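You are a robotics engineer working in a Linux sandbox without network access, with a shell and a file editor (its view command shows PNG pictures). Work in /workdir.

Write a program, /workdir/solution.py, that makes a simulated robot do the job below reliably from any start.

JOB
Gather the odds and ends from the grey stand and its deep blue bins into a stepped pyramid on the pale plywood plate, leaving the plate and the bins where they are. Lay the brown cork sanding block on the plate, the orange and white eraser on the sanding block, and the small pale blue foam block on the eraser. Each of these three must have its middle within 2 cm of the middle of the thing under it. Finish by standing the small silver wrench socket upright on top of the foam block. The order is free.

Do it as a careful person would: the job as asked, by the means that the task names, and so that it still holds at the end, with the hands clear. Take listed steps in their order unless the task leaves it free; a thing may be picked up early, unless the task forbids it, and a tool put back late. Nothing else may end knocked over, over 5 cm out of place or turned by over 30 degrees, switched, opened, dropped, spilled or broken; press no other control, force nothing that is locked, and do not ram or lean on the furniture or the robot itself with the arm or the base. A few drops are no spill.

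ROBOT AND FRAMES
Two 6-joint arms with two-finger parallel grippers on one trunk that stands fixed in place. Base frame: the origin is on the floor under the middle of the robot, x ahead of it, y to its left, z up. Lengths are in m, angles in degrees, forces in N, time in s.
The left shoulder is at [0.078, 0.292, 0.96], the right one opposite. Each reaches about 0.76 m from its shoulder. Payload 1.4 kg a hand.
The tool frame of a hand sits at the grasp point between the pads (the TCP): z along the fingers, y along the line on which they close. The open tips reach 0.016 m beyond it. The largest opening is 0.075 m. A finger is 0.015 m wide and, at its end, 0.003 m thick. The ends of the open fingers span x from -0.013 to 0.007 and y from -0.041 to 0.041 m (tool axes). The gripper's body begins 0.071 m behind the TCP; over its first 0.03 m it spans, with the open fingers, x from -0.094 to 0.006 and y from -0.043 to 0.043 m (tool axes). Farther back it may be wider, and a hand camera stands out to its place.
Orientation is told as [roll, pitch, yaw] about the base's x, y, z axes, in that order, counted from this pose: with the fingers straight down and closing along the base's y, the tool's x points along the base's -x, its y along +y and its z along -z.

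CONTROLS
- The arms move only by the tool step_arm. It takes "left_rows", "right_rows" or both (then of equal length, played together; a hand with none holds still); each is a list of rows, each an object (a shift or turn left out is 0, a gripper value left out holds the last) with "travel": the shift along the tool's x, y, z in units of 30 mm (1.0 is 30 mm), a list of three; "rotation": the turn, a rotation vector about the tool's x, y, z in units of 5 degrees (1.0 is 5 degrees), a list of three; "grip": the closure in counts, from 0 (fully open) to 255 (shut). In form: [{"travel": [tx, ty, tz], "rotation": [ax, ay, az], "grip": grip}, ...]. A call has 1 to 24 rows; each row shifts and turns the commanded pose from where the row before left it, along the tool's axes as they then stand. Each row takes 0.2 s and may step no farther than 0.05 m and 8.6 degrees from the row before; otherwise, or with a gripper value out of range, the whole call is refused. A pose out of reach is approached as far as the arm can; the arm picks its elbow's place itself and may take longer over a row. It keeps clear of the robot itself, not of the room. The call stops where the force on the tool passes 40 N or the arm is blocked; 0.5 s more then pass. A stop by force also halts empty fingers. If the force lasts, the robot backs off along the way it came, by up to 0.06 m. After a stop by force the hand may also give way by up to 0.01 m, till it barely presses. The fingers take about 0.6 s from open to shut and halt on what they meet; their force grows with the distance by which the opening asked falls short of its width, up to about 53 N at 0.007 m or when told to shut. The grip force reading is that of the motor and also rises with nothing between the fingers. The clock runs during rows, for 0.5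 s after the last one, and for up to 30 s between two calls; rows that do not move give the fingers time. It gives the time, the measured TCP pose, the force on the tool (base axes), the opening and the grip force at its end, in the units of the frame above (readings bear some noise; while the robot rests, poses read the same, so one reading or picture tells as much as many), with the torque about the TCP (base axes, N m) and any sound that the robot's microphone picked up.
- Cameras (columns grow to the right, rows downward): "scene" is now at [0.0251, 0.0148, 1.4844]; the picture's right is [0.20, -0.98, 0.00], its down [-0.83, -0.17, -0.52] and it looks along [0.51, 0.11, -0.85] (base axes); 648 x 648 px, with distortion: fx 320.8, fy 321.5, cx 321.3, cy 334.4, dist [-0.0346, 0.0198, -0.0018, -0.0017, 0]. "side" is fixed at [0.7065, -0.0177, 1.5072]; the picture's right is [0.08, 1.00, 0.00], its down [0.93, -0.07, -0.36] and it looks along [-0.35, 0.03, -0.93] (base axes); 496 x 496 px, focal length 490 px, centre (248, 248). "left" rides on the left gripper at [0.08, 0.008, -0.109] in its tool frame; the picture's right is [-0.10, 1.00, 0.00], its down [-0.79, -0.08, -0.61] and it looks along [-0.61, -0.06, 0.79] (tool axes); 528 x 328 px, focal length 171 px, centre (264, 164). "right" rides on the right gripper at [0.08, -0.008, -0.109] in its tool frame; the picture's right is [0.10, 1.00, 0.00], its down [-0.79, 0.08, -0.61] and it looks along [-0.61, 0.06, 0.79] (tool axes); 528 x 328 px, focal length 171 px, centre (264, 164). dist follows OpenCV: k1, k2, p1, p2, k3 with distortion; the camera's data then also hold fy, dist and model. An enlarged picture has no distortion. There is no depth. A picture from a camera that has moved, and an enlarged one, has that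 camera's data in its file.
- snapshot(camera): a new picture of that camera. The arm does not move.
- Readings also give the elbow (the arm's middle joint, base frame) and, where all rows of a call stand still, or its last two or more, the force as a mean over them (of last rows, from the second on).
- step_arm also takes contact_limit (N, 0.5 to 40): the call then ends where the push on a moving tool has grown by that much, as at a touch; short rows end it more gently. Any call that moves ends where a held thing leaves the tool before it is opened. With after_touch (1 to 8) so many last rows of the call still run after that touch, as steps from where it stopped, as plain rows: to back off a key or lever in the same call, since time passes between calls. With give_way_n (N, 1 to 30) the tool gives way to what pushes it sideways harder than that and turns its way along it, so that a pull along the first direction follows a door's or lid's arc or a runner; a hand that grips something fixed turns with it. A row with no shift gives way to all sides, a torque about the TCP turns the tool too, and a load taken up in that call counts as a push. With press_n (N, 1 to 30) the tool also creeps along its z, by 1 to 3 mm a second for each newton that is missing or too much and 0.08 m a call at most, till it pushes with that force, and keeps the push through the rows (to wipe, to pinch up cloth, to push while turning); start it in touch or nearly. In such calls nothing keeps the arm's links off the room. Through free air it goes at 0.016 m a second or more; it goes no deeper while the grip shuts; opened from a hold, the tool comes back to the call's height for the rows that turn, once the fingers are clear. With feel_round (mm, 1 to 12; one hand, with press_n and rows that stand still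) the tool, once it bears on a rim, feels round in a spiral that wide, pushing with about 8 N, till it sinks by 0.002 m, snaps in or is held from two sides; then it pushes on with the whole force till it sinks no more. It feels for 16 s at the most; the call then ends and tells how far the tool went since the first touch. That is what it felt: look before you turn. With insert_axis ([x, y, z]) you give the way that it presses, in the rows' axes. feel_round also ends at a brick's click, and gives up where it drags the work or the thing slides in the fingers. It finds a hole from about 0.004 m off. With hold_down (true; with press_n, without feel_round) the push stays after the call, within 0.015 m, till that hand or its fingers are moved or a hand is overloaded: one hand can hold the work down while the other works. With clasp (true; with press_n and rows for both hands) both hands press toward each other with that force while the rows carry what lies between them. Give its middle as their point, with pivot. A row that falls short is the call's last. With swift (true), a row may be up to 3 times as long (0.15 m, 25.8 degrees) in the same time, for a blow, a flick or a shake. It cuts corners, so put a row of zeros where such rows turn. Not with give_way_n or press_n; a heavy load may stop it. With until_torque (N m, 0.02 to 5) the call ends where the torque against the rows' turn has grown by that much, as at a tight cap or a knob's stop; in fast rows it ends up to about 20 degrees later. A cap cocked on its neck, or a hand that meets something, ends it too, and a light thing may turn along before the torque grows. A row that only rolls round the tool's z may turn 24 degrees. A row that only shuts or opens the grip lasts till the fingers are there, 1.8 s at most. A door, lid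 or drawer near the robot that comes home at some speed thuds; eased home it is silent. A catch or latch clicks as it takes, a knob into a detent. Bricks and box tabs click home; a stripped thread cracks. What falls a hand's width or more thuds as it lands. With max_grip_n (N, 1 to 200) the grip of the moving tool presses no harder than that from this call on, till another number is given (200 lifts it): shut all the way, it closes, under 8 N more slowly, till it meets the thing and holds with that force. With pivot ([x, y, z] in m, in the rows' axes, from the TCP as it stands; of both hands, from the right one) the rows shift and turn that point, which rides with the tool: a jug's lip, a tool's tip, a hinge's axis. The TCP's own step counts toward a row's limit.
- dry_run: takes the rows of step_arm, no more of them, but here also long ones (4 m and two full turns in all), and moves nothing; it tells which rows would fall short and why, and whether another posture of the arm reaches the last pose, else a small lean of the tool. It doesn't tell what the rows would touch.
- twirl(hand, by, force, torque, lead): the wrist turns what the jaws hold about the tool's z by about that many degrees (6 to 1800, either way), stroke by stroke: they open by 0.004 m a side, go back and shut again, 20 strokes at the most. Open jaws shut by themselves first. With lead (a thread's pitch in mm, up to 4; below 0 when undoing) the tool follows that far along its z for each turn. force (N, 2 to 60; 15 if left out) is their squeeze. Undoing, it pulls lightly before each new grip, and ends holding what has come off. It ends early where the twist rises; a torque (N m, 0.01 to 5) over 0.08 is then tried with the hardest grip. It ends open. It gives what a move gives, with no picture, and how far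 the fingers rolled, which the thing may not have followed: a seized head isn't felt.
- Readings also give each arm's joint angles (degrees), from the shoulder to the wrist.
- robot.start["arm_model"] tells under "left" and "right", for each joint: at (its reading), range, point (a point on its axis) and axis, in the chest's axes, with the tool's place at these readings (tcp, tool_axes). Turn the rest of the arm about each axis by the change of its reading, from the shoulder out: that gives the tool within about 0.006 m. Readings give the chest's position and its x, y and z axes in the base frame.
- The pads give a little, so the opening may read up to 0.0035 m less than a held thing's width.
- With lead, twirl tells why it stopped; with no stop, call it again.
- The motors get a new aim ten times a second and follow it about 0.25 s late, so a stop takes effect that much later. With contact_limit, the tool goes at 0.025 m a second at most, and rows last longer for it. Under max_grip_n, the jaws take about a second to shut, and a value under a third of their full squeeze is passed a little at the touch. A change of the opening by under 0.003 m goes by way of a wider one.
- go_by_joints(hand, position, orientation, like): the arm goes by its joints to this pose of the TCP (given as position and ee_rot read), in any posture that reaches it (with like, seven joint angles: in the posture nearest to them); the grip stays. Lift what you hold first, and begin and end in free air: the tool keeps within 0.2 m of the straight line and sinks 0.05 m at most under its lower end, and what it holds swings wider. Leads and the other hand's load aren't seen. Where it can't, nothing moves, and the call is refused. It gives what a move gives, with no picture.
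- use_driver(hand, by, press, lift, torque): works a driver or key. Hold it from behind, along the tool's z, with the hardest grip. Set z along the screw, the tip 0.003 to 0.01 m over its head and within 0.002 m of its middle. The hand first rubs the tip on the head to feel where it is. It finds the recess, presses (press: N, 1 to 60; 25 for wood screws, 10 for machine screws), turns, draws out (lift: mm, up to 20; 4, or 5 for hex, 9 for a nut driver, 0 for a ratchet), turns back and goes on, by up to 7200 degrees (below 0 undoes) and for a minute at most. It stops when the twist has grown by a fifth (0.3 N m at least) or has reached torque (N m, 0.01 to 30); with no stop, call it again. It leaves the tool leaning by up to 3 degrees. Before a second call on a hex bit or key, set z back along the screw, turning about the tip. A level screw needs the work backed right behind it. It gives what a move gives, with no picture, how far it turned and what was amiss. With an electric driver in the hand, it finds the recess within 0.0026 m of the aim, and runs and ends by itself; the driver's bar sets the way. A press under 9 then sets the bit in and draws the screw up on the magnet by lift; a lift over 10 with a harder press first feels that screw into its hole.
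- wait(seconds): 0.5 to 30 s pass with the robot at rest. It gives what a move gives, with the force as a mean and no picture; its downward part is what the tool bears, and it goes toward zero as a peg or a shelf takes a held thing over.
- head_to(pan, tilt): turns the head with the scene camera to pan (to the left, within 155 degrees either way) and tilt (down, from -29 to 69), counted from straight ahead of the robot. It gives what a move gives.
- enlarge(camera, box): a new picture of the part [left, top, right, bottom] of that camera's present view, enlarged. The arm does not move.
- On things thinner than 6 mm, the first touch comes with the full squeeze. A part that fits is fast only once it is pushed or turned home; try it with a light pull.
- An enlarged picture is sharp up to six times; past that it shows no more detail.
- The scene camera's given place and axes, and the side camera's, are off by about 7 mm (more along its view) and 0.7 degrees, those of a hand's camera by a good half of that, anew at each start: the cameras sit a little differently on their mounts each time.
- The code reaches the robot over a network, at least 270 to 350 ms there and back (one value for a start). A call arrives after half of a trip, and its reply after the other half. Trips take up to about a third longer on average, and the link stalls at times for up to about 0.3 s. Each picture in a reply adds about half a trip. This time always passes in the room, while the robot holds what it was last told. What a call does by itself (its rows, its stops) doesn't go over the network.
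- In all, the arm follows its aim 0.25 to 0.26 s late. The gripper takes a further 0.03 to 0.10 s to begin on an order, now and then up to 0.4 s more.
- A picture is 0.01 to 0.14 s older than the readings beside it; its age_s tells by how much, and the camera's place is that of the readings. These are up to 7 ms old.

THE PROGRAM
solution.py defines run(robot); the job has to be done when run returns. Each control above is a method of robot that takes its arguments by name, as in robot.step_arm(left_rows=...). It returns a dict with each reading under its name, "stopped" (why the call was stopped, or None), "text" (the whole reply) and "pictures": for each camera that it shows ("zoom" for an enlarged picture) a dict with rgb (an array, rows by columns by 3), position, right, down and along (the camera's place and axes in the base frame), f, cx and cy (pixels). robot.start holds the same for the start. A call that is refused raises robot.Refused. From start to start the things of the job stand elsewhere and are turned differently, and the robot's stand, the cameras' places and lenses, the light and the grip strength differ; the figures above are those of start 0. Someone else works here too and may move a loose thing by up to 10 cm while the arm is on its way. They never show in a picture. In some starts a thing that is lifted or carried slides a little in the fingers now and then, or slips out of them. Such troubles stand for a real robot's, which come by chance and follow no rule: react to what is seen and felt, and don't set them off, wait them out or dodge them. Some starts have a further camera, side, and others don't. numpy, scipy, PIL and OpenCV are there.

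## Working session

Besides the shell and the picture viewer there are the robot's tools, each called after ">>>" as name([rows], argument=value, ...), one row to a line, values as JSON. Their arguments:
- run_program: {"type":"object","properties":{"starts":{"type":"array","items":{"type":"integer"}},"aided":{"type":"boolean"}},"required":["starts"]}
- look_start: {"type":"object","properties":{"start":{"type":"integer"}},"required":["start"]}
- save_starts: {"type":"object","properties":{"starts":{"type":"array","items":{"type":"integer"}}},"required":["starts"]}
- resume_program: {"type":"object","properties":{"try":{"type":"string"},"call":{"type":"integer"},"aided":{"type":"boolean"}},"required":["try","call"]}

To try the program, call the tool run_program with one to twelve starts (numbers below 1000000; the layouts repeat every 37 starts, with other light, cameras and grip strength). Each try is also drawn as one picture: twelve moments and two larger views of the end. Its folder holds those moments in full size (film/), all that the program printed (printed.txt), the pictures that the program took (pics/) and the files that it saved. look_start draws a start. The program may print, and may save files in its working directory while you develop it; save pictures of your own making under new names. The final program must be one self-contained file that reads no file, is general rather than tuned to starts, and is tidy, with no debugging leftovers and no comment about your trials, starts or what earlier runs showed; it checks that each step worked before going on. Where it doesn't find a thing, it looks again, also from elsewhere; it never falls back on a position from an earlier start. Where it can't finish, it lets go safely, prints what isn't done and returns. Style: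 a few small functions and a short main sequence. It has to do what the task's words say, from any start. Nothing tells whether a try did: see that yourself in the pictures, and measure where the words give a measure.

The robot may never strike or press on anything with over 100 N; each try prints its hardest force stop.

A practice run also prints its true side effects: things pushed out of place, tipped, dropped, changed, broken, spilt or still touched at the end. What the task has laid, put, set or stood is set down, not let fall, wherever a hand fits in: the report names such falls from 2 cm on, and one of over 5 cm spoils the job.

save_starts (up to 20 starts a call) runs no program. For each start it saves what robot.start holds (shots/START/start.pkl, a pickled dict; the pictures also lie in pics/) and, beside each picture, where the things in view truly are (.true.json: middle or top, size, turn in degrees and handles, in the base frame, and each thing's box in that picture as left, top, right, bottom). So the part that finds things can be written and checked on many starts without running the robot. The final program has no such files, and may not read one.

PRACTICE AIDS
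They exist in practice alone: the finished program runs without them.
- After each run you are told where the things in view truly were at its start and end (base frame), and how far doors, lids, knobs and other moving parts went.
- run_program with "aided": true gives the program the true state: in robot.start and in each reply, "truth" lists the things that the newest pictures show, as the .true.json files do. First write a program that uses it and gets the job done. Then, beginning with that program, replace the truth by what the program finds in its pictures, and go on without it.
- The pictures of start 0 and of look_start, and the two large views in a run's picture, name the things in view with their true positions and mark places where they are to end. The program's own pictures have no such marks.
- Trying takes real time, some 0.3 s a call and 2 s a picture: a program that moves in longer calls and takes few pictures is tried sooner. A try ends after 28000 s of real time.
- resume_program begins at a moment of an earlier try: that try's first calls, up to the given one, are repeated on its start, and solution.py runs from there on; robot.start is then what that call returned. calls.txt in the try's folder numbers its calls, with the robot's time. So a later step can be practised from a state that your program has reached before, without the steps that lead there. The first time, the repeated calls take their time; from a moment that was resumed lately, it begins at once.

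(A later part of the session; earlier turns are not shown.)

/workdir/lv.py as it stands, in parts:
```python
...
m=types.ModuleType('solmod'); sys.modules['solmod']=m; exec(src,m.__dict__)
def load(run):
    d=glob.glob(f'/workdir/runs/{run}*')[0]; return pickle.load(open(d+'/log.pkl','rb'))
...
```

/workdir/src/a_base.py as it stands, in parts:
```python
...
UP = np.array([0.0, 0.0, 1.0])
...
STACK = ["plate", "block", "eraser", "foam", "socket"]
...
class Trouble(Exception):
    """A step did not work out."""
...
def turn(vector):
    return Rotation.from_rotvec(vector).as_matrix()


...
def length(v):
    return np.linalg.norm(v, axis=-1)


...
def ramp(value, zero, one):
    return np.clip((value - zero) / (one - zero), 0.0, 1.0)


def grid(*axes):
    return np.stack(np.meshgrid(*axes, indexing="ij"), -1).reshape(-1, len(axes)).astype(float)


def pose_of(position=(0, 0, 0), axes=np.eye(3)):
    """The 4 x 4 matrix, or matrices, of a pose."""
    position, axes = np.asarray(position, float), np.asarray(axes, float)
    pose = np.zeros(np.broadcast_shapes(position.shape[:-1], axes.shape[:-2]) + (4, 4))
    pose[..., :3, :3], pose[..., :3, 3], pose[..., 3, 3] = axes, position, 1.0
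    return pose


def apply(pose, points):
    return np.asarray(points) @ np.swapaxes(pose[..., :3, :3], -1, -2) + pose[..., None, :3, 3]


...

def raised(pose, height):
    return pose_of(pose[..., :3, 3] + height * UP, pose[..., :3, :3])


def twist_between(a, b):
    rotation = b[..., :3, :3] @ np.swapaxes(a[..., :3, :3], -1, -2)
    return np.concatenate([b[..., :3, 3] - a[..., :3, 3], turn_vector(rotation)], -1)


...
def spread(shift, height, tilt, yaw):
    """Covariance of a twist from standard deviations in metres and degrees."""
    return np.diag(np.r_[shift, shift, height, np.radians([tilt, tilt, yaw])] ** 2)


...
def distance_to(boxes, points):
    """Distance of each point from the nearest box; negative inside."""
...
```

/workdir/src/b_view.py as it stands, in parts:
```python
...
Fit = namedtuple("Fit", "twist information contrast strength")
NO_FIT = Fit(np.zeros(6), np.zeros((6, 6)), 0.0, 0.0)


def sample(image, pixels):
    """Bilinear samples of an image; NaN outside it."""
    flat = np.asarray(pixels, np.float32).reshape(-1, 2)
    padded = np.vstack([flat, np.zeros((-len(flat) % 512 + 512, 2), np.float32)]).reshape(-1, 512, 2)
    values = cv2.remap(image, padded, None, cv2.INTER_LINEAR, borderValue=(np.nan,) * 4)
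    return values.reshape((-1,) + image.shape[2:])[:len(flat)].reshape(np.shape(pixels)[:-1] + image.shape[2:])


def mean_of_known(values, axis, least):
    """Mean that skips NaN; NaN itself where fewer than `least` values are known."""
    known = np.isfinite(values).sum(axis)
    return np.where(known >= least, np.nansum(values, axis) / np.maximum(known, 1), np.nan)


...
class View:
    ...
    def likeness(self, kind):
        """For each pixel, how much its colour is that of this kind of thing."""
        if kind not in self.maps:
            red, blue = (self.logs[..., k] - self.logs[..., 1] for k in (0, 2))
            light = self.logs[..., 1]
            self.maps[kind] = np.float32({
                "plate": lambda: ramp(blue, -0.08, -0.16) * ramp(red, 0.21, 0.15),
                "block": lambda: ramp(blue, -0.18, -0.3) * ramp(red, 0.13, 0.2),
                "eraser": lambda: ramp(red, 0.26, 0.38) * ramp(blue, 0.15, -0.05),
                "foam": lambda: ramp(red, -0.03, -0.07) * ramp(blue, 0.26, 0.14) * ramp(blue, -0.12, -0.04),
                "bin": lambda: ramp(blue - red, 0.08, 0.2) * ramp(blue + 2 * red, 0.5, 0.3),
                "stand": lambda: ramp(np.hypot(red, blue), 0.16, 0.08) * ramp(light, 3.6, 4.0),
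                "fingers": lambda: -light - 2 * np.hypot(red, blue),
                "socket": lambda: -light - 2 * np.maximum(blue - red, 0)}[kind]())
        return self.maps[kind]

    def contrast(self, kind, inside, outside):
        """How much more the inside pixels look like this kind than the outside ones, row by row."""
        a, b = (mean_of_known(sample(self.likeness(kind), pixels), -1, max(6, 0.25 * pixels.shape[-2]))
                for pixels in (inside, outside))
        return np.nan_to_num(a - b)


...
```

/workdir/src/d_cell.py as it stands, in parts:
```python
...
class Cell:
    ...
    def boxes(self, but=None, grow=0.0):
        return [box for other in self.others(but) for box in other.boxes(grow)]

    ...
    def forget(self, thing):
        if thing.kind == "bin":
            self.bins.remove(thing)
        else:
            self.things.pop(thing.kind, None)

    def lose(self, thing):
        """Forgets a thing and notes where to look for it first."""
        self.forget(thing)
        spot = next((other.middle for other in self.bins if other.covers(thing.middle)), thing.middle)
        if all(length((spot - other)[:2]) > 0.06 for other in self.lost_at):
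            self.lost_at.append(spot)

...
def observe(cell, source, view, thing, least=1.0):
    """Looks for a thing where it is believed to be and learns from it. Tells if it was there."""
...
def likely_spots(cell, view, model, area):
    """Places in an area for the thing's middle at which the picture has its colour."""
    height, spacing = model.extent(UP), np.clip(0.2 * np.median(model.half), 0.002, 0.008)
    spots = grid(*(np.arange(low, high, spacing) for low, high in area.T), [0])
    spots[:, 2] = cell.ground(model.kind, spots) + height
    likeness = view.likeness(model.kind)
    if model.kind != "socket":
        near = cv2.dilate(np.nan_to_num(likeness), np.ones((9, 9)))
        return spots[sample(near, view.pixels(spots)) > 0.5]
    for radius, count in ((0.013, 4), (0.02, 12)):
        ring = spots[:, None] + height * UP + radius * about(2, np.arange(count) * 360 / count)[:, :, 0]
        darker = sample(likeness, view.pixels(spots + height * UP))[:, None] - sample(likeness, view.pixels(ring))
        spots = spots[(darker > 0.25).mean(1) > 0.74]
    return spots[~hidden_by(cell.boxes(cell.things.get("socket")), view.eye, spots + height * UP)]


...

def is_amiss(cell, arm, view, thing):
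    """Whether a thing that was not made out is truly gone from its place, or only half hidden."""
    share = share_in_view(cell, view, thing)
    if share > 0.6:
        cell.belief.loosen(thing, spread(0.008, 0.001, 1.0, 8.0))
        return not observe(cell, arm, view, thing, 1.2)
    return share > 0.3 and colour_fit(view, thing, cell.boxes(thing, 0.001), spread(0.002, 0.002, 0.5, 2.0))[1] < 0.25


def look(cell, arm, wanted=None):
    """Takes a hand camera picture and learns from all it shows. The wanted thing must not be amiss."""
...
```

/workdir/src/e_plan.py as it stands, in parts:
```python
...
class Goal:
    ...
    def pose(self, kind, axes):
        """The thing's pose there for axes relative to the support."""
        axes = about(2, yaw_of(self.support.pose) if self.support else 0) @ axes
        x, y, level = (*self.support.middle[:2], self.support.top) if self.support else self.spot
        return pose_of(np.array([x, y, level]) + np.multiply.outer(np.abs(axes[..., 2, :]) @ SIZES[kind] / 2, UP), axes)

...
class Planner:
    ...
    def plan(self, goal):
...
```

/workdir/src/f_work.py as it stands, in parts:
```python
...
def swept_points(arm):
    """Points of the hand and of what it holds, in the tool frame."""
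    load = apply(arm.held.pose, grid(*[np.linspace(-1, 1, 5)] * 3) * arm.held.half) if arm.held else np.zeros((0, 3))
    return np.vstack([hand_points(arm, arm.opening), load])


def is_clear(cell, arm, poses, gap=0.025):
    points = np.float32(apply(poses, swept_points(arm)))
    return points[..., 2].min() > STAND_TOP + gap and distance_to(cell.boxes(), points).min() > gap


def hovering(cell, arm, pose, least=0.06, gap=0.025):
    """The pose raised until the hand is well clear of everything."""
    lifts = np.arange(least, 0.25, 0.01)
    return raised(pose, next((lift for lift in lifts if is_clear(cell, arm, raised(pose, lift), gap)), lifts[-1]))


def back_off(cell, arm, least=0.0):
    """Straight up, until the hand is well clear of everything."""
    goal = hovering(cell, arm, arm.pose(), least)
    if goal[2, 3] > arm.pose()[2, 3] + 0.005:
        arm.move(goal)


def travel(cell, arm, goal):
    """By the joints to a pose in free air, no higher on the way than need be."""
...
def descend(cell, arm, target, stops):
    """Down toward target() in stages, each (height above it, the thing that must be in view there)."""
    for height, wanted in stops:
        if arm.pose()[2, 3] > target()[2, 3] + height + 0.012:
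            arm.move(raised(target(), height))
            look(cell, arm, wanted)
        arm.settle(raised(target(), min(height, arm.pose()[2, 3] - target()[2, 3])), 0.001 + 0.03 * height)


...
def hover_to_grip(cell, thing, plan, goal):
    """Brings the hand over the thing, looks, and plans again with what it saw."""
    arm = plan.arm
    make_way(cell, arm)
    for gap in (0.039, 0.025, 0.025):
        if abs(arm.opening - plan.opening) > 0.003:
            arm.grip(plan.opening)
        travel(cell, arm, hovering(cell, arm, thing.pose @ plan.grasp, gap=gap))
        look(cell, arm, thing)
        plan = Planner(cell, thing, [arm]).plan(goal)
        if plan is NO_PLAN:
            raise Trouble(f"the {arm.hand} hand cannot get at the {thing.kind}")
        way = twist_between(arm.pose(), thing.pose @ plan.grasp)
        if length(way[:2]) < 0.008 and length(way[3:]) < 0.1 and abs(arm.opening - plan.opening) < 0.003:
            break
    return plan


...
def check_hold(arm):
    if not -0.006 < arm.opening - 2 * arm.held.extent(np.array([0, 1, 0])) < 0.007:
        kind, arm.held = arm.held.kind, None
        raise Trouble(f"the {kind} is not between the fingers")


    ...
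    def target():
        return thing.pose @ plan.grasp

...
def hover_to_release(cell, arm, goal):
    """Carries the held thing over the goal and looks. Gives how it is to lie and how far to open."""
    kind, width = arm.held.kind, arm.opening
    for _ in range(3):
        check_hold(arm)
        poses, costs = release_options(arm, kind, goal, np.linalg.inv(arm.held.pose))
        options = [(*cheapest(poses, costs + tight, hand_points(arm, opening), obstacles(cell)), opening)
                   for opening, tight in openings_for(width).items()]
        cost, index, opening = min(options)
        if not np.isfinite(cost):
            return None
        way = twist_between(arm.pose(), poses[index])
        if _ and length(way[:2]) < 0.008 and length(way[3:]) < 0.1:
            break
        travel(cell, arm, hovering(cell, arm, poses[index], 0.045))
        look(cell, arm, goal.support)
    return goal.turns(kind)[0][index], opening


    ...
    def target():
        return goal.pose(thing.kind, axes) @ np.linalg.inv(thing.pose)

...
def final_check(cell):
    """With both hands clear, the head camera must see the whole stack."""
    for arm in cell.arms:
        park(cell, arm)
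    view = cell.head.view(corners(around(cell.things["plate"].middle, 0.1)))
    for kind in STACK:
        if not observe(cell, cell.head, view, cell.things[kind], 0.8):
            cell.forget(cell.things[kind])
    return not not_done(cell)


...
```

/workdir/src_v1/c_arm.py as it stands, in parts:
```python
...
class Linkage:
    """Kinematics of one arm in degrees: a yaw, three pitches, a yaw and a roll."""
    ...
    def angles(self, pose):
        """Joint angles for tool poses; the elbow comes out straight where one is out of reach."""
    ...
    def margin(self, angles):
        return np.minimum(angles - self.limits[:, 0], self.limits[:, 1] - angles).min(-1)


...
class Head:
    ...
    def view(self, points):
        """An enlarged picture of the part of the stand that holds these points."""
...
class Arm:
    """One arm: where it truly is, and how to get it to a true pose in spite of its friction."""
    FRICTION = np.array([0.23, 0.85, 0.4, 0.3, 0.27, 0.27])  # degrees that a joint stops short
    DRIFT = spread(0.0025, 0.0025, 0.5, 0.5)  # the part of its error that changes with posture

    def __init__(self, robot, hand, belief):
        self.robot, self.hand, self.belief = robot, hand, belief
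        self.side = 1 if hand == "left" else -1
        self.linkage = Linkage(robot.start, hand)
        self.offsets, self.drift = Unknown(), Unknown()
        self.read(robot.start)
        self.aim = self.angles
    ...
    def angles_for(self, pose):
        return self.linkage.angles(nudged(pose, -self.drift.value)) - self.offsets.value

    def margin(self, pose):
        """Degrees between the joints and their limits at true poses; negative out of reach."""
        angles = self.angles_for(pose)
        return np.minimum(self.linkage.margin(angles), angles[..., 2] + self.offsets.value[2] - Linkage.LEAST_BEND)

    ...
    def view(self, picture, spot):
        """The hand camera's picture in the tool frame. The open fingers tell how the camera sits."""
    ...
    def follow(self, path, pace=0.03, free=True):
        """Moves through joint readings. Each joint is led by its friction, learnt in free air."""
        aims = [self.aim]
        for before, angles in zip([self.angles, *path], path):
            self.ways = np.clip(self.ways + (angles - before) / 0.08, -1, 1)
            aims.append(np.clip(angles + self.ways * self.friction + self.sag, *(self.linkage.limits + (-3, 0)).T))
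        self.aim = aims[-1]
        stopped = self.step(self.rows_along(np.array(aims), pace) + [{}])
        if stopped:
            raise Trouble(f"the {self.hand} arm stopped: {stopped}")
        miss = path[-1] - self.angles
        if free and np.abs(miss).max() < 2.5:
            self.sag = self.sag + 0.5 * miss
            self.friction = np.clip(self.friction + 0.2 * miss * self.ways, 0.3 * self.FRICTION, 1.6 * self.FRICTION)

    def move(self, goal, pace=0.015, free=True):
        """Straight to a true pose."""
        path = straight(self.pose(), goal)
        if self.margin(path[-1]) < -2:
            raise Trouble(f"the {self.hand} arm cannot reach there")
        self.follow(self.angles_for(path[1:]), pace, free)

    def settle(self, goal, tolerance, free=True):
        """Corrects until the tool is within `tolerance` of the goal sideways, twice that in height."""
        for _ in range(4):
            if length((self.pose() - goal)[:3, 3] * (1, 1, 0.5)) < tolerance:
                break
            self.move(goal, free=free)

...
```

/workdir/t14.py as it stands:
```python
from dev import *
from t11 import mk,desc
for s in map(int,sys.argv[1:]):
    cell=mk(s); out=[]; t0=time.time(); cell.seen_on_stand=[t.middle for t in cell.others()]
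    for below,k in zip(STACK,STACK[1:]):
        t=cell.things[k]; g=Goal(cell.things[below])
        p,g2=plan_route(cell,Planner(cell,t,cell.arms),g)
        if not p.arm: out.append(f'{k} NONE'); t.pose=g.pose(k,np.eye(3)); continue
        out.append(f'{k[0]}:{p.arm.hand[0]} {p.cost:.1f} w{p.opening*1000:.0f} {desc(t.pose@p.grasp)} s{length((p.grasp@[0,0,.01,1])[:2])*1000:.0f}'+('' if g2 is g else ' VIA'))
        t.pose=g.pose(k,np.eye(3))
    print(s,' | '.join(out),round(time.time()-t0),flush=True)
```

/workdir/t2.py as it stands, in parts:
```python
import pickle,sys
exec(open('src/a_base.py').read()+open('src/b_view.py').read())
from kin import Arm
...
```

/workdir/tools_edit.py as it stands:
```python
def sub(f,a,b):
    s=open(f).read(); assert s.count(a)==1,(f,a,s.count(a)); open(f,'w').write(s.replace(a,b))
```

```bash
cd /workdir && cat > ed2.py <<'EOF'
from tools_edit import sub
sub('src/a_base.py', '''def raised(pose, height):
    return pose_of(pose[..., :3, 3] + height * UP, pose[..., :3, :3])''',
'''def raised(pose, height, slant=0.0):
    """The pose lifted; past the first 25 mm it also drifts sideways by `slant` times the height."""
    return pose_of(pose[..., :3, 3] + height * UP + np.maximum(height - 0.025, 0) * slant, pose[..., :3, :3])''')
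sub('src/f_work.py', '''def hovering(cell, arm, pose, least=0.06, gap=0.025):
    """The pose raised until the hand is well clear of everything."""
    lifts = np.arange(least, 0.25, 0.01)
    return raised(pose, next((lift for lift in lifts if is_clear(cell, arm, raised(pose, lift), gap)), lifts[-1]))


def back_off(cell, arm, least=0.0):
    """Straight up, until the hand is well clear of everything."""
    goal = hovering(cell, arm, arm.pose(), least)
    if goal[2, 3] > arm.pose()[2, 3] + 0.005:
        arm.move(goal)
''', '''def best_slant(cell, arm, pose):
    """The drift that leaves the hand most room from the bins' walls on its way up from a pose."""
    slants = grid(*[np.linspace(-0.15, 0.15, 7)] * 2, [0])
    poses = raised(pose, np.arange(0.04, 0.17, 0.015)[:, None], slants[:, None])
    room = distance_to([box for other in cell.bins for box in other.boxes()], np.float32(apply(poses, swept_points(arm))))
    costs = (ramp(room.min(2), 0.025, -0.005) ** 2 + ramp(arm.margin(poses), 5, 0)).sum(1)
    return slants[np.argmin(costs + 0.5 * length(slants))]


def way_up(cell, arm, pose, least, gap=0.025):
    """Poses from this one up to where the hand is well clear of everything."""
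    lifts = np.arange(0, 0.25, 0.005)
    poses = raised(pose, lifts[:, None], best_slant(cell, arm, pose))
    last = next((k for k, lift in enumerate(lifts) if lift >= least and is_clear(cell, arm, poses[k], gap)), len(lifts))
    return poses[:last + 1]


def hovering(cell, arm, pose, least=0.06, gap=0.025):
    return way_up(cell, arm, pose, least, gap)[-1]


def is_near(arm, pose):
    """Whether the hand is about over or under a pose, and turned like it."""
    way = twist_between(arm.pose(), pose)
    return length(way[:2]) < 0.008 and length(way[3:]) < 0.1


def back_off(cell, arm, least=0.0):
    path = way_up(cell, arm, arm.pose(), least)
    if len(path) > 2:
        arm.follow(arm.angles_for(path[1:]), 0.015)
''')
sub('src/f_work.py', '''    for height, wanted in stops:
        if arm.pose()[2, 3] > target()[2, 3] + height + 0.012:
            arm.move(raised(target(), height))
            look(cell, arm, wanted)
        arm.settle(raised(target(), min(height, arm.pose()[2, 3] - target()[2, 3])), 0.001 + 0.03 * height)
''', '''    slant = best_slant(cell, arm, target())
    for height, wanted in stops:
        if arm.pose()[2, 3] > target()[2, 3] + height + 0.012:
            arm.move(raised(target(), height, slant))
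            if arm.pose()[2, 3] > target()[2, 3] + height + 0.014:
                raise Trouble(f"the {arm.hand} hand was held up on its way down")
            look(cell, arm, wanted)
        arm.settle(raised(target(), min(height, arm.pose()[2, 3] - target()[2, 3]), slant), 0.001 + 0.03 * height)
''')
sub('src/f_work.py', '''        way = twist_between(arm.pose(), thing.pose @ plan.grasp)
        if length(way[:2]) < 0.008 and length(way[3:]) < 0.1 and abs(arm.opening - plan.opening) < 0.003:
            break
''', '''        if is_near(arm, hovering(cell, arm, thing.pose @ plan.grasp)) and abs(arm.opening - plan.opening) < 0.003:
            break
''')
sub('src/f_work.py', '''    for _ in range(3):
        check_hold(arm)''', '''    for attempt in range(3):
        check_hold(arm)''')
sub('src/f_work.py', '''        way = twist_between(arm.pose(), poses[index])
        if _ and length(way[:2]) < 0.008 and length(way[3:]) < 0.1:
            break
        travel(cell, arm, hovering(cell, arm, poses[index], 0.045))
''', '''        over = hovering(cell, arm, poses[index], 0.045)
        if attempt and is_near(arm, over):
            break
        travel(cell, arm, over)
''')
sub('src/f_work.py', '''    for kind in STACK:
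        if not observe(cell, cell.head, view, cell.things[kind], 0.8):
            cell.forget(cell.things[kind])
''', '''    for thing in [cell.things[kind] for kind in STACK]:
        if not observe(cell, cell.head, view, thing, 0.8) and is_amiss(cell, cell.head, view, thing):
            cell.lose(thing)
''')
sub('src/d_cell.py', '''def is_amiss(cell, arm, view, thing):''', '''def is_amiss(cell, source, view, thing):''')
sub('src/d_cell.py', '''return not observe(cell, arm, view, thing, 1.2)''', '''return not observe(cell, source, view, thing, 1.2)''')
EOF
python ed2.py && ./build.sh && cat lv.py && (timeout 550 python t14.py 7 25 0 3 12 14 > /tmp/t14a.txt & timeout 550 python t14.py 1 2 4 6 8 9 > /tmp/t14b.txt; wait; cat /tmp/t14a.txt /tmp/t14b.txt)
```

```text
1648 solution.py
"""python lv.py RUN call call ... : draws the fits on the pictures of these calls -> /tmp/lv.png"""
import sys,pickle,types,io,glob,cv2,numpy as np
src=''.join(open(f).read() for f in sorted(glob.glob('/workdir/src/*.py')))
m=types.ModuleType('solmod'); sys.modules['solmod']=m; exec(src,m.__dict__)
def load(run):
    d=glob.glob(f'/workdir/runs/{run}*')[0]; return pickle.load(open(d+'/log.pkl','rb'))
def pic(c):
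    n,p=next(iter(c[2]['pictures'].items())); return {**p,'rgb':cv2.imdecode(p['rgb'],1)}
class U(pickle.Unpickler):
    def persistent_load(s,k): return None if k=='robot' else np.zeros((648,648,3),np.uint8)
def state(c): return U(io.BytesIO(c[3])).load()
def tile(calls,fits,n,k=1.5,raw=False):
    im=pic(calls[n])['rgb'][...,::-1]; k=k*528/max(im.shape[1],528) if im.shape[0]!=im.shape[1] else k*328/im.shape[0]
    im=cv2.resize(im,None,fx=k,fy=k,interpolation=cv2.INTER_CUBIC)
    for f in fits:
        if f[0]==n and not raw:
            for e in f[6]:
                if np.abs(e).max()<5000: cv2.polylines(im,[np.round(((e+.5)*k-.5)*16).astype(np.int32)],False,(0,255,0) if f[7] else (0,0,255),1,cv2.LINE_AA,4)
    cv2.putText(im,str(n),(4,16),0,.6,(0,255,255),2); return im
def sheet(ims,cols=2):
    h=max(i.shape[0] for i in ims); w=max(i.shape[1] for i in ims); out=np.zeros((h*((len(ims)+cols-1)//cols),w*cols,3),np.uint8)
    for k,i in enumerate(ims): out[k//cols*h:k//cols*h+i.shape[0],k%cols*w:k%cols*w+i.shape[1]]=i
    return out
if __name__=='__main__':
    calls,fits=load(sys.argv[1]); a=[x for x in sys.argv[2:] if x!='raw']
    ns=[int(x) for x in a] or [n for n,c in enumerate(calls) if n and c[2]['pictures']]
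    k=1.5 if len(ns)<=6 else 1 if len(ns)<=12 else .75
    cv2.imwrite('/tmp/lv.png',sheet([tile(calls,fits,n,k,'raw' in sys.argv) for n in ns],2 if len(ns)<=6 else 3 if len(ns)<=12 else 5)); print('ok',ns)
7 b:r 0.3 w75 y-45 p0 r0 s4 | e:r 0.8 w52 y-45 p8 r0 s24 | f:r 2.7 w49 y45 p12 r-3 s10 | s:r 0.1 w48 y30 p0 r0 s4 6
25 b:r 0.5 w75 y-45 p20 r0 s3 | e:r 0.8 w52 y-45 p8 r0 s24 | f:r 3.2 w55 y-41 p16 r3 s15 | s:r 0.0 w48 y-0 p0 r0 s4 6
0 b:r 1.2 w75 y-0 p44 r3 s11 | e:r 1.0 w52 y-0 p12 r6 s24 | f:l 2.0 w65 y-90 p32 r0 s3 | s:r 0.0 w48 y-0 p4 r0 s4 2
3 b:l 0.9 w75 y-0 p40 r0 s0 | e:l 0.6 w52 y-0 p8 r0 s24 | f:l 0.4 w65 y90 p-8 r0 s4 | s:r 0.0 w48 y0 p0 r0 s4 2
12 b:l 1.5 w75 y-0 p48 r0 s1 | e:l 4.1 w52 y-0 p20 r0 s24 | f:l 0.8 w65 y-90 p28 r0 s3 | s:r 0.2 w48 y0 p-4 r0 s4 5
14 b:r 1.2 w75 y-0 p40 r0 s22 | e:l 0.5 w52 y-0 p8 r0 s24 | f:l 0.5 w65 y-90 p12 r0 s3 | s:r 0.1 w48 y-15 p4 r0 s4 2
1 b:r 1.2 w75 y-0 p40 r3 s11 | e:l 0.7 w52 y-0 p8 r0 s24 | f:l 1.6 w49 y-86 p20 r6 s3 | s:r 0.4 w48 y-0 p16 r0 s3 2
2 b:r 0.9 w75 y-0 p40 r0 s11 | e:l 1.1 w52 y-0 p16 r0 s24 | f:l 1.5 w49 y-86 p24 r3 s3 | s:r 0.2 w48 y-60 p4 r0 s4 3
4 b:l 2.0 w75 y-0 p52 r0 s20 | e:l 3.4 w52 y-0 p20 r0 s14 | f:l 1.1 w65 y-90 p28 r0 s3 | s:r 0.0 w48 y0 p4 r0 s4 6
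6 b:r 0.2 w75 y-0 p12 r0 s3 | e:l 0.5 w52 y-0 p8 r0 s24 | f:l 0.5 w65 y90 p0 r0 s4 | s:r 0.0 w48 y0 p0 r0 s4 2
8 b:r 1.2 w75 y-0 p44 r3 s11 | e:l 0.5 w52 y-0 p8 r0 s24 | f:l 0.4 w65 y90 p-4 r0 s4 | s:r 0.6 w48 y0 p20 r0 s3 2
9 b:l 1.6 w75 y-0 p48 r0 s10 | e:l 0.7 w52 y-0 p8 r0 s24 | f:l 1.5 w49 y-90 p12 r6 s3 | s:l 0.6 w48 y75 p-4 r-6 s4 5
```

```bash
cd /workdir && cat > fr1.py <<'EOF'
import sys,glob,pickle,numpy as np
from lv import load,m
from scipy.spatial.transform import Rotation as R
np.set_printoptions(precision=2,suppress=True,linewidth=200)
def data(run):
    calls,_=load(run); st=calls[0][2]; out=[]
    for hand in ('left','right'):
        L=m.Linkage(st,hand)
        def meas(r): return m.pose_of(r[hand+'_position'],R.from_euler('xyz',r[hand+'_ee_rot'],degrees=True).as_matrix()@m.FINGERS_DOWN)
        cmd=meas(st); q0=L.angles(cmd); rows_=[]; qc=q0
        for n,(name,k,r,_) in enumerate(calls):
            if name!='step_arm' or hand+'_rows' not in k: continue
            path=[qc]
            for row in k[hand+'_rows']:
                cmd=cmd@m.pose_of(np.array(row.get('travel',[0,0,0]))*.03,m.turn(np.radians(5*np.array(row.get('rotation',[0.,0,0])))))
                path.append(L.angles(cmd))
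            qc=path[-1]; q=L.angles(meas(r))
            if r['stopped']: break
            rows_.append((n,np.array(path),q0,q,meas(r)[2,3],r[hand+'_grip_width'])); q0=q
        out.append((run,hand,L,rows_))
    return out
if __name__=='__main__':
    for run,hand,L,rows in data(sys.argv[1]):
        print(run,hand)
        for n,path,q0,q,z,w in rows[:int(sys.argv[2])]:
            print(f'{n:3d} z{z:.2f}','q',q[1:4].round(0),'dcmd',path[-1]-path[0],'dq',q-q0,'e',path[-1]-q)
EOF
python fr1.py 010_start7 45 | cut -c1-230 | tail -48
```

```text
010_start7 left
  1 z1.08 q [-112.   92.   70.] dcmd [ 54.52 -59.48  34.23 -14.88  -0.45  54.25] dq [ 54.54 -59.11  33.94 -14.52  -0.24  54.17] e [-0.03 -0.37  0.28 -0.36 -0.2   0.08]
010_start7 right
  2 z1.08 q [-112.   91.   70.] dcmd [ 20.85 -29.36 -13.19   1.11  -0.72  20.79] dq [ 20.87 -28.91 -12.93   0.75  -0.71  20.71] e [-0.02 -0.45 -0.26  0.37 -0.01  0.08]
  8 z0.79 q [-20.  28.  86.] dcmd [ 17.05  93.   -63.23  15.59  15.23  76.65] dq [ 16.9   91.8  -62.88  15.74  15.03  76.45] e [ 0.13  0.74 -0.61  0.21  0.19  0.29]
 10 z0.69 q [-13.  35.  69.] dcmd [-40.51   7.35   5.84 -16.47 -15.53 -57.39] dq [-40.31   6.85   6.79 -16.84 -15.1  -56.9 ] e [-0.07  1.24 -1.57  0.59 -0.24 -0.2 ]
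 12 z0.68 q [-15.  41.  63.] dcmd [ 1.58 -3.92  6.72 -6.04 -1.1   1.79] dq [ 1.25 -2.    6.11 -6.04 -1.05  1.35] e [ 0.26 -0.67 -0.95  0.58 -0.29  0.24]
 14 z0.68 q [-14.  38.  64.] dcmd [ 0.08  2.93 -3.18  0.88  0.25  0.03] dq [ 0.01  1.25 -3.41  0.96  0.07 -0.01] e [ 0.33  1.01 -0.72  0.51 -0.11  0.27]
 15 z0.68 q [-14.  38.  64.] dcmd [ 0.06 -1.39  1.24 -0.31 -0.07  0.02] dq [ 0.05 -0.02  0.37  0.16  0.08  0.06] e [ 0.35 -0.36  0.15  0.04 -0.26  0.23]
 16 z0.65 q [-10.  37.  62.] dcmd [ 0.03  4.78 -1.98 -2.19 -0.18 -0.13] dq [ 0.08  3.84 -1.38 -1.72 -0.25  0.09] e [ 0.29  0.58 -0.44 -0.43 -0.19  0.01]
 18 z0.65 q [-10.  35.  63.] dcmd [-0.19  0.99 -1.98  1.53  0.64 -0.49] dq [-0.16  0.84 -1.8   0.81  0.38 -0.36] e [ 0.26  0.73 -0.63  0.3   0.07 -0.12]
 19 z0.62 q [-5. 32. 61.] dcmd [ 0.2   5.13 -3.49 -2.23 -0.34  0.5 ] dq [ 0.2   4.93 -3.41 -1.93 -0.05  0.1 ] e [ 0.26  0.93 -0.71 -0.01 -0.22  0.28]
 21 z0.62 q [-4. 31. 62.] dcmd [0. 0. 0. 0. 0. 0.] dq [ 0.04  0.49 -1.03  0.44 -0.04  0.04] e [ 0.22  0.44  0.32 -0.45 -0.18  0.24]
 22 z0.65 q [-9. 35. 63.] dcmd [ 0.14 -6.44  3.32  2.36  0.02 -0.03] dq [ 0.11 -5.11  3.79  1.45 -0.06  0.11] e [ 0.25 -0.88 -0.16  0.46 -0.09  0.1 ]
 23 z0.68 q [-43. 102.  31.] dcmd [ 23.91 -34.1   68.42 -33.04  -2.46  36.97] dq [ 23.62 -33.82  67.69 -32.26  -2.    36.37] e [ 0.54 -1.16  0.57 -0.33 -0.56  0.7 ]
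 25 z0.68 q [-44. 105.  28.] dcmd [ 0.48 -0.84  2.29 -2.1  -1.7   1.06] dq [ 0.54 -1.26  2.89 -2.57 -1.84  1.23] e [ 0.49 -0.74 -0.03  0.13 -0.42  0.53]
 26 z0.64 q [-37. 103.  24.] dcmd [ 0.02  8.83 -2.59 -5.13  0.16  0.01] dq [ 0.22  7.7  -2.43 -4.8  -0.04  0.25] e [ 0.29  0.38 -0.19 -0.19 -0.21  0.29]
 28 z0.64 q [-37. 104.  22.] dcmd [-0.59 -1.77  1.72 -1.54  0.31 -0.61] dq [-0.24 -0.38  1.44 -1.51  0.04 -0.08] e [-0.06 -1.    0.1  -0.22  0.06 -0.25]
 29 z0.64 q [-37. 104.  22.] dcmd [-0.01 -0.05 -0.43 -0.05  0.11 -0.09] dq [-0.   -0.23 -0.24 -0.12  0.   -0.15] e [-0.06 -0.82 -0.09 -0.15  0.17 -0.2 ]
 30 z0.64 q [-37. 104.  22.] dcmd [-0.01  1.5   0.4   0.2   0.04  0.04] dq [ 0.11  0.2   0.12  0.12 -0.04  0.05] e [-0.19  0.48  0.19 -0.07  0.24 -0.2 ]
 31 z0.64 q [-35. 103.  21.] dcmd [-0.09  1.94 -1.1  -1.54  0.06 -0.06] dq [-0.17  1.66 -0.68 -1.2   0.24 -0.19] e [-0.1   0.76 -0.23 -0.41  0.06 -0.07]
 32 z0.64 q [-35. 103.  20.] dcmd [0. 0. 0. 0. 0. 0.] dq [ 0.02 -0.01 -0.01 -0.39 -0.1  -0.01] e [-0.13  0.77 -0.22 -0.02  0.16 -0.06]
 33 z0.69 q [-45. 106.  28.] dcmd [ -0.02 -11.8    2.83   8.15   0.05  -0.16] dq [  0.01 -10.06   2.23   7.56   0.16  -0.01] e [-0.16 -0.98  0.37  0.57  0.06 -0.21]
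 35 z0.69 q [-45. 106.  28.] dcmd [0. 0. 0. 0. 0. 0.] dq [-0.04 -0.07  0.    0.28 -0.02 -0.02] e [-0.12 -0.91  0.37  0.28  0.08 -0.19]
 36 z0.76 q [-24.  39.  77.] dcmd [ 25.86  23.23 -66.73  48.21   4.95  12.66] dq [ 25.71  21.6  -66.15  48.49   4.69  12.52] e [ 0.02  0.72 -0.21  0.    0.33 -0.06]
 38 z0.76 q [-24.  39.  77.] dcmd [0. 0. 0. 0. 0. 0.] dq [-0.01  0.28 -0.77  0.39  0.03 -0.01] e [ 0.03  0.44  0.55 -0.39  0.3  -0.04]
 39 z0.72 q [-14.  28.  75.] dcmd [  1.85  10.01 -12.24  -1.78   1.39 -88.74] dq [  1.71   9.29 -10.93  -2.6    1.59 -88.28] e [ 0.18  1.16 -0.75  0.42  0.11 -0.51]
 41 z0.69 q [-9. 25. 72.] dcmd [ 0.21  5.91 -3.18 -2.38 -0.92  0.79] dq [ 0.26  5.74 -3.13 -2.11 -0.38  0.25] e [ 0.14  1.32 -0.81  0.15 -0.43  0.02]
 43 z0.65 q [-0. 17. 72.] dcmd [-0.27  8.17 -6.92 -1.03 -0.05  0.05] dq [-0.09  8.49 -7.84 -0.36 -0.09  0.01] e [-0.04  1.01  0.12 -0.52 -0.39  0.06]
 45 z0.63 q [ 5. 10. 76.] dcmd [-0.29  2.02 -3.88  2.1   0.47  0.03] dq [-0.14  5.44 -6.62  3.7   0.07  0.06] e [-0.19 -2.41  2.85 -2.12  0.01  0.03]
 46 z0.65 q [ 1. 13. 73.] dcmd [ 0.14 -2.06  0.89 -0.94  0.18 -0.03] dq [ 0.06 -3.96  3.28 -2.87  0.03  0.07] e [-0.11 -0.52  0.46 -0.2   0.16 -0.07]
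 47 z0.65 q [ 1. 15. 72.] dcmd [ 0.03  0.08  0.71 -0.12  0.02 -0.29] dq [-0.01 -0.84  1.88 -0.7   0.11 -0.12] e [-0.06  0.4  -0.71  0.38  0.07 -0.24]
 48 z0.64 q [ 2. 15. 72.] dcmd [ 0.08  1.77 -0.7   0.63 -0.29  0.12] dq [ 0.09  1.27 -0.42  0.19 -0.   -0.01] e [-0.08  0.9  -0.99  0.82 -0.21 -0.1 ]
 49 z0.63 q [ 8.  5. 75.] dcmd [-0.17  5.37 -7.56  1.75 -0.25  0.18] dq [  0.01   5.74 -10.21   2.61  -0.27   0.03] e [-0.26  0.53  1.66 -0.03 -0.19  0.04]
 51 z0.63 q [ 7.  5. 75.] dcmd [-0.09 -1.28  0.54 -0.65  0.52  0.18] dq [-0.2  -0.14  0.34  0.29  0.25  0.29] e [-0.15 -0.61  1.86 -0.97  0.07 -0.07]
 52 z0.62 q [ 8.  6. 75.] dcmd [ 0.2  -0.02  0.05 -0.03  0.   -0.3 ] dq [ 0.07  0.84  0.97 -0.44  0.01 -0.04] e [-0.02 -1.46  0.94 -0.56  0.06 -0.32]
 53 z0.62 q [ 7.  8. 73.] dcmd [ 0.05 -0.06  0.13 -0.07  0.   -0.16] dq [ 0.03 -1.26  2.17 -1.45 -0.05 -0.06] e [-0.   -0.27 -1.1   0.82  0.11 -0.42]
 54 z0.62 q [ 8.  6. 75.] dcmd [-0.   -0.13 -0.14  0.27  0.   -0.  ] dq [ 0.02  0.86 -2.14  1.38 -0.03  0.01] e [-0.02 -1.27  0.91 -0.29  0.14 -0.44]
 55 z0.63 q [ 7.  7. 74.] dcmd [0. 0. 0. 0. 0. 0.] dq [ 0.02 -1.28  1.45 -0.67  0.06 -0.27] e [-0.04  0.02 -0.54  0.39  0.08 -0.16]
 56 z0.69 q [-7. 21. 77.] dcmd [  0.04 -15.87  13.97   2.17  -0.02  -0.26] dq [ -0.08 -13.81  13.31   2.71   0.06  -0.1 ] e [ 0.08 -2.05  0.12 -0.16  0.   -0.32]
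 57 z0.70 q [-50. 108.  35.] dcmd [-18.89 -40.05  86.85 -42.42   2.59 -80.33] dq [-18.45 -42.68  87.33 -42.12   2.52 -80.33] e [-0.35  0.59 -0.36 -0.45  0.07 -0.32]
 59 z0.70 q [-50. 108.  35.] dcmd [-1.07  0.32  0.44 -0.21  1.12 -1.12] dq [-1.    0.37  0.1  -0.16  0.92 -1.06] e [-0.43  0.53 -0.02 -0.5   0.27 -0.38]
 60 z0.67 q [-42. 107.  28.] dcmd [-0.08  6.99 -1.61 -6.16  0.16 -0.04] dq [-0.07  7.03 -1.28 -6.16 -0.04 -0.03] e [-0.44  0.49 -0.34 -0.5   0.47 -0.39]
 62 z0.67 q [-42. 107.  28.] dcmd [ 0.86  0.13 -0.32  1.06 -1.2   1.14] dq [ 0.27  0.04  0.02 -0.06 -0.28  0.68] e [ 0.15  0.58 -0.68  0.62 -0.45  0.07]
 63 z0.66 q [-41. 106.  28.] dcmd [ 0.06  2.41 -0.72 -2.05 -0.1   0.01] dq [ 0.25  1.39 -1.15 -0.32 -0.38  0.37] e [-0.05  1.6  -0.25 -1.11 -0.17 -0.29]
 64 z0.66 q [-41. 106.  27.] dcmd [0. 0. 0. 0. 0. 0.] dq [-0.05  0.54  0.07 -1.02  0.05  0.07] e [ 0.01  1.06 -0.33 -0.1  -0.22 -0.37]
 65 z0.71 q [-51. 107.  35.] dcmd [  0.12 -12.43   1.76   9.01  -0.19   0.43] dq [ -0.08 -10.56   1.27   8.38  -0.09  -0.01] e [ 0.2  -0.82  0.17  0.54 -0.32  0.07]
 67 z0.71 q [-51. 107.  36.] dcmd [0. 0. 0. 0. 0. 0.] dq [ 0.04 -0.17  0.3   0.17 -0.04  0.02] e [ 0.16 -0.65 -0.13  0.37 -0.28  0.05]
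```

```bash
cd /workdir && cat > fr2.py <<'EOF'
from fr1 import *
calls,_=load('010_start7')
for run,hand,L,rows in data('010_start7'):
    if hand=='left': continue
    print(L.links)
    for n,path,q0,q,z,w in rows[:45]:
        j=np.array(calls[n][2][hand+'_joint angles'])[[0,1,3,4,5,6]]
        if n==2: j0,qq=j,q
        if n in (8,10,19,21,23,36,38,41,43,45,46,47,48,49,51,52,53,54,55,56): print(n,'real',j,'mine',q[1:4],'diff',(q-qq)[1:4]-(j-j0)[1:4]*[1,1,1], 'cmd',path[-1][1:4], calls[n][2]['t'])
print(calls[45][2]['text'][:900]); print(calls[49][2]['text'][:400])
EOF
python fr2.py | cut -c1-250
```

```text
[0.   0.02 0.26 0.25 0.07 0.  ]
8 real [17.1 69.7 42.3 72.  75.3 76.7] mine [-20.29  28.5   85.86] diff [-0.   -0.08  0.14] cmd [-19.55  27.88  86.07] 16.8
10 real [-23.2  76.5  49.1  55.2  90.3  19.7] mine [-13.44  35.29  69.02] diff [ 0.05 -0.09  0.1 ] cmd [-12.2   33.72  69.61] 22.4
19 real [-21.7  85.5  45.4  47.6  91.1  21. ] mine [-4.61 31.76 61.26] diff [-0.12  0.09 -0.06] cmd [-3.68 31.05 61.25] 33.2
21 real [-21.7  86.   44.3  48.1  91.2  21. ] mine [-4.13 30.74 61.7 ] diff [-0.13  0.16 -0.12] cmd [-3.68 31.05 61.25] 35.3
23 real [  2.   46.9 116.   17.1  93.3  57.5] mine [-43.06 102.22  30.9 ] diff [ 0.04 -0.05  0.08] cmd [-44.22 102.79  30.57] 39.9
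36 real [28.2 66.1 53.1 63.  90.2 71.1] mine [-23.89  39.4   76.76] diff [0.   0.03 0.04] cmd [-23.17  39.19  76.76] 71.6
38 real [28.2 66.4 52.4 63.4 90.1 71.1] mine [-23.61  38.64  77.16] diff [-0.02 -0.04  0.04] cmd [-23.17  39.19  76.76] 81.7
41 real [ 30.1  81.4  38.5  58.6  88.9 -17. ] mine [-8.58 24.57 72.46] diff [ 0.02 -0.2   0.13] cmd [-7.26 23.77 72.61] 94.9
43 real [ 30.1  89.9  30.6  58.2  89.  -17. ] mine [-0.09 16.74 72.09] diff [ 0.   -0.14  0.17] cmd [ 0.91 16.85 71.57] 97.2
45 real [ 29.9  95.4  23.8  62.1  89.  -16.9] mine [ 5.35 10.12 75.8 ] diff [-0.06  0.05 -0.02] cmd [ 2.94 12.97 73.68] 99.2
46 real [ 30.   91.4  27.1  59.2  88.9 -16.8] mine [ 1.39 13.4  72.93] diff [-0.01  0.02  0.01] cmd [ 0.87 13.86 72.74] 100.6
47 real [ 29.9  90.7  28.8  58.6  88.8 -16.9] mine [ 0.56 15.28 72.24] diff [-0.15  0.2  -0.08] cmd [ 0.96 14.57 72.62] 101.9
48 real [ 30.   92.   28.3  58.8  88.8 -16.9] mine [ 1.83 14.85 72.43] diff [-0.18  0.28 -0.09] cmd [ 2.73 13.86 73.25] 103.2
49 real [ 30.   98.7  16.1  62.5  89.  -16.9] mine [ 7.57  4.65 75.04] diff [-1.13  2.27 -1.19] cmd [ 8.1   6.31 75.  ] 104.8
51 real [ 29.9  98.1  17.3  62.3  88.8 -16.6] mine [ 7.43  4.99 75.33] diff [-0.67  1.42 -0.7 ] cmd [ 6.83  6.85 74.35] 107.0
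52 real [ 30.   97.9  20.4  60.7  88.8 -16.7] mine [ 8.27  5.96 74.88] diff [ 0.36 -0.72  0.46] cmd [ 6.8   6.9  74.33] 108.2
53 real [ 30.   97.6  20.6  60.4  88.8 -16.7] mine [ 7.01  8.12 73.44] diff [-0.59  1.25 -0.69] cmd [ 6.74  7.03 74.26] 109.5
54 real [ 30.   97.7  20.2  60.8  88.8 -16.7] mine [ 7.87  5.98 74.81] diff [ 0.17 -0.49  0.29] cmd [ 6.61  6.89 74.53] 110.9
55 real [ 30.   96.6  21.2  60.4  88.8 -17. ] mine [ 6.59  7.44 74.14] diff [-0.01 -0.04  0.02] cmd [ 6.61  6.89 74.53] 112.7
56 real [ 29.9  82.9  34.4  63.2  88.8 -17.1] mine [-7.22 20.75 76.85] diff [-0.12  0.07 -0.07] cmd [-9.27 20.86 76.7 ] 115.0
t: 99.2
left_position: [0.338, 0.3019, 1.0809]
left_ee_rot: [0.1, -40.4, 0.0]
left_contact_force: [1.2, -1.0, 0.6]
left_wrist_torque: [0.02, 0.06, 0.0]
left_grip_width: 0.0749
left_finger_force: 0.1
left_joint angles: [-0.5, -22.4, 0.0, 105.7, 56.3, 89.7, -0.4]
left_elbow: [-0.0189, 0.3003, 1.2046]
right_position: [0.4797, -0.0697, 0.6286]
right_ee_rot: [1.4, 0.9, 46.8]
right_contact_force: [6.4, 4.3, -4.2]
right_wrist_torque: [0.0, 0.07, -0.02]
right_grip_width: 0.0711
right_finger_force: 0.1
right_joint angles: [29.9, 95.4, 0.0, 23.8, 62.1, 89.0, -16.9]
right_elbow: [0.3034, -0.1565, 0.9307]
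right joints allow a turn about the tool's z of: [140.0, -100.0]
chest position: [0.0001, -0.0, 0.96]
chest axes: [[1.0, 0.0, 0.0], [0.0, 1.0, 0.0], [0.0, 0.0, 1.0]]
head pan, tilt: [-31.8, 51.6]
t: 104.8
left_position: [0.338, 0.3019, 1.081]
left_ee_rot: [0.1, -40.4, 0.0]
left_contact_force: [0.8, 0.2, 0.3]
left_wrist_torque: [0.01, 0.06, 0.03]
left_grip_width: 0.0749
left_finger_force: 0.0
left_joint angles: [-0.5, -22.4, 0.0, 105.7, 56.3, 89.7, -0.4]
left_elbow: [-0.0189, 0.3003, 1.2046]
right_position: [0.4959, -0.0594, 0.6296]
right_ee_rot: [0.1, -2.9, 47.0]
right_contact_force: [0.1,
```

```bash
cd /workdir && grep -n '"stand"\|likeness(' src/*.py | cut -c1-170; cat > ed3.py <<'EOF'
from tools_edit import sub
sub('src/b_view.py', '''NO_FIT = Fit(np.zeros(6), np.zeros((6, 6)), 0.0, 0.0)
''', '''NO_FIT = Fit(np.zeros(6), np.zeros((6, 6)), 0.0, 0.0)
BIN_SHADE = np.float32([(0.0, 0.0), (-0.06, 0.17)])  # shift of red and blue in plain light and deep in a bin
''')
sub('src/b_view.py', '''        """For each pixel, how much its colour is that of this kind of thing."""
        if kind not in self.maps:
            red, blue = (self.logs[..., k] - self.logs[..., 1] for k in (0, 2))
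            light = self.logs[..., 1]
''', '''        """For each pixel and each kind of light, how much its colour is that of this kind of thing."""
        if kind not in self.maps:
            light, shades = self.logs[..., 1:2], BIN_SHADE[:2 if kind in ("block", "foam") else 1]
            red, blue = self.logs[..., :1] - light - shades[:, 0], self.logs[..., 2:] - light - shades[:, 1]
''')
sub('src/b_view.py', '''                "stand": lambda: ramp(np.hypot(red, blue), 0.16, 0.08) * ramp(light, 3.6, 4.0),
''', '')
sub('src/b_view.py', '''        a, b = (mean_of_known(sample(self.likeness(kind), pixels), -1, max(6, 0.25 * pixels.shape[-2]))
                for pixels in (inside, outside))
        return np.nan_to_num(a - b)''', '''        a, b = (mean_of_known(sample(self.likeness(kind), pixels), -2, max(6, 0.25 * pixels.shape[-2]))
                for pixels in (inside, outside))
        return np.nan_to_num(a - b).max(-1)''')
sub('src/d_cell.py', '''    likeness = view.likeness(model.kind)
''', '''    likeness = view.likeness(model.kind)[..., 0].copy()
''')
sub('src/c_arm.py', '''        miss = path[-1] - self.angles
''', '''        miss = path[-1] - self.angles
        miss -= ramp(self.angles[2], 35, 15) * miss[2] * self.STRETCH
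''')
sub('src/c_arm.py', '''    DRIFT = spread(''', '''    STRETCH = np.array([0, -0.5, 1, -0.5, 0, 0])  # a motion that a nearly straight arm reads poorly
    DRIFT = spread(''')
EOF
python ed3.py && ./build.sh && ls *.py | tr '\n' ' ' && cat dev.py | head -40
```

```text
src/b_view.py:75:    def likeness(self, kind):
src/b_view.py:86:                "stand": lambda: ramp(np.hypot(red, blue), 0.16, 0.08) * ramp(light, 3.6, 4.0),
src/b_view.py:93:        a, b = (mean_of_known(sample(self.likeness(kind), pixels), -1, max(6, 0.25 * pixels.shape[-2]))
src/d_cell.py:83:    likeness = view.likeness(model.kind)
1650 solution.py
base.py base2.py col.py collect6.py dev.py ed1.py ed2.py ed3.py exp1.py fr1.py fr2.py kin.py lv.py manh.py ov.py plan0.py solution.py t1.py t10.py t11.py t12.py t13.py t14.py t15.py t16.py t17.py t18.py t19.py t2.py t20.py t3.py t4.py t5.py t6.py t7.py t8.py t9.py tail.py tools.py tools_edit.py import pickle,sys,glob,time
exec(''.join(open(f).read() for f in sorted(glob.glob('/workdir/src/*.py'))))
import tools
from tools import sheet,load
np.set_printoptions(precision=1,suppress=True,linewidth=200)
NM={'plywood hatch blank':'plate','sanding block':'block','eraser':'eraser','foam offcut':'foam','wrench socket':'socket','tubing bin':'bin','spares bin':'bin'}
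def true_things(tr):
    out={}
    for t in tr:
        if t['name'] in NM:
            k=NM[t['name']]; out[k if k!='bin' else t['name']]=make_thing(k,pose_of(t['centre'],about(2,t['yaw']-90 if k=='bin' else t['yaw'])))
    return out
def draw(im,view,thing,pose=None,boxes=(),k=1,c=(0,255,0)):
    P,_=thing.outline(view.eye,thing.pose if pose is None else pose)
    P=P[~hidden_by(boxes,view.eye,P.mean(1))&(((P-view.eye)@view.pose[:3,2]).min(1)>.02)]
    for e in view.pixels(P): cv2.polylines(im,[np.round(((e+.5)*k-.5)*16).astype(np.int32)],False,c,1,cv2.LINE_AA,4)
def tool_pose(r,h): return pose_of(r[h+'_position'],Rotation.from_euler('xyz',r[h+'_ee_rot'],degrees=True).as_matrix()@FINGERS_DOWN)
```

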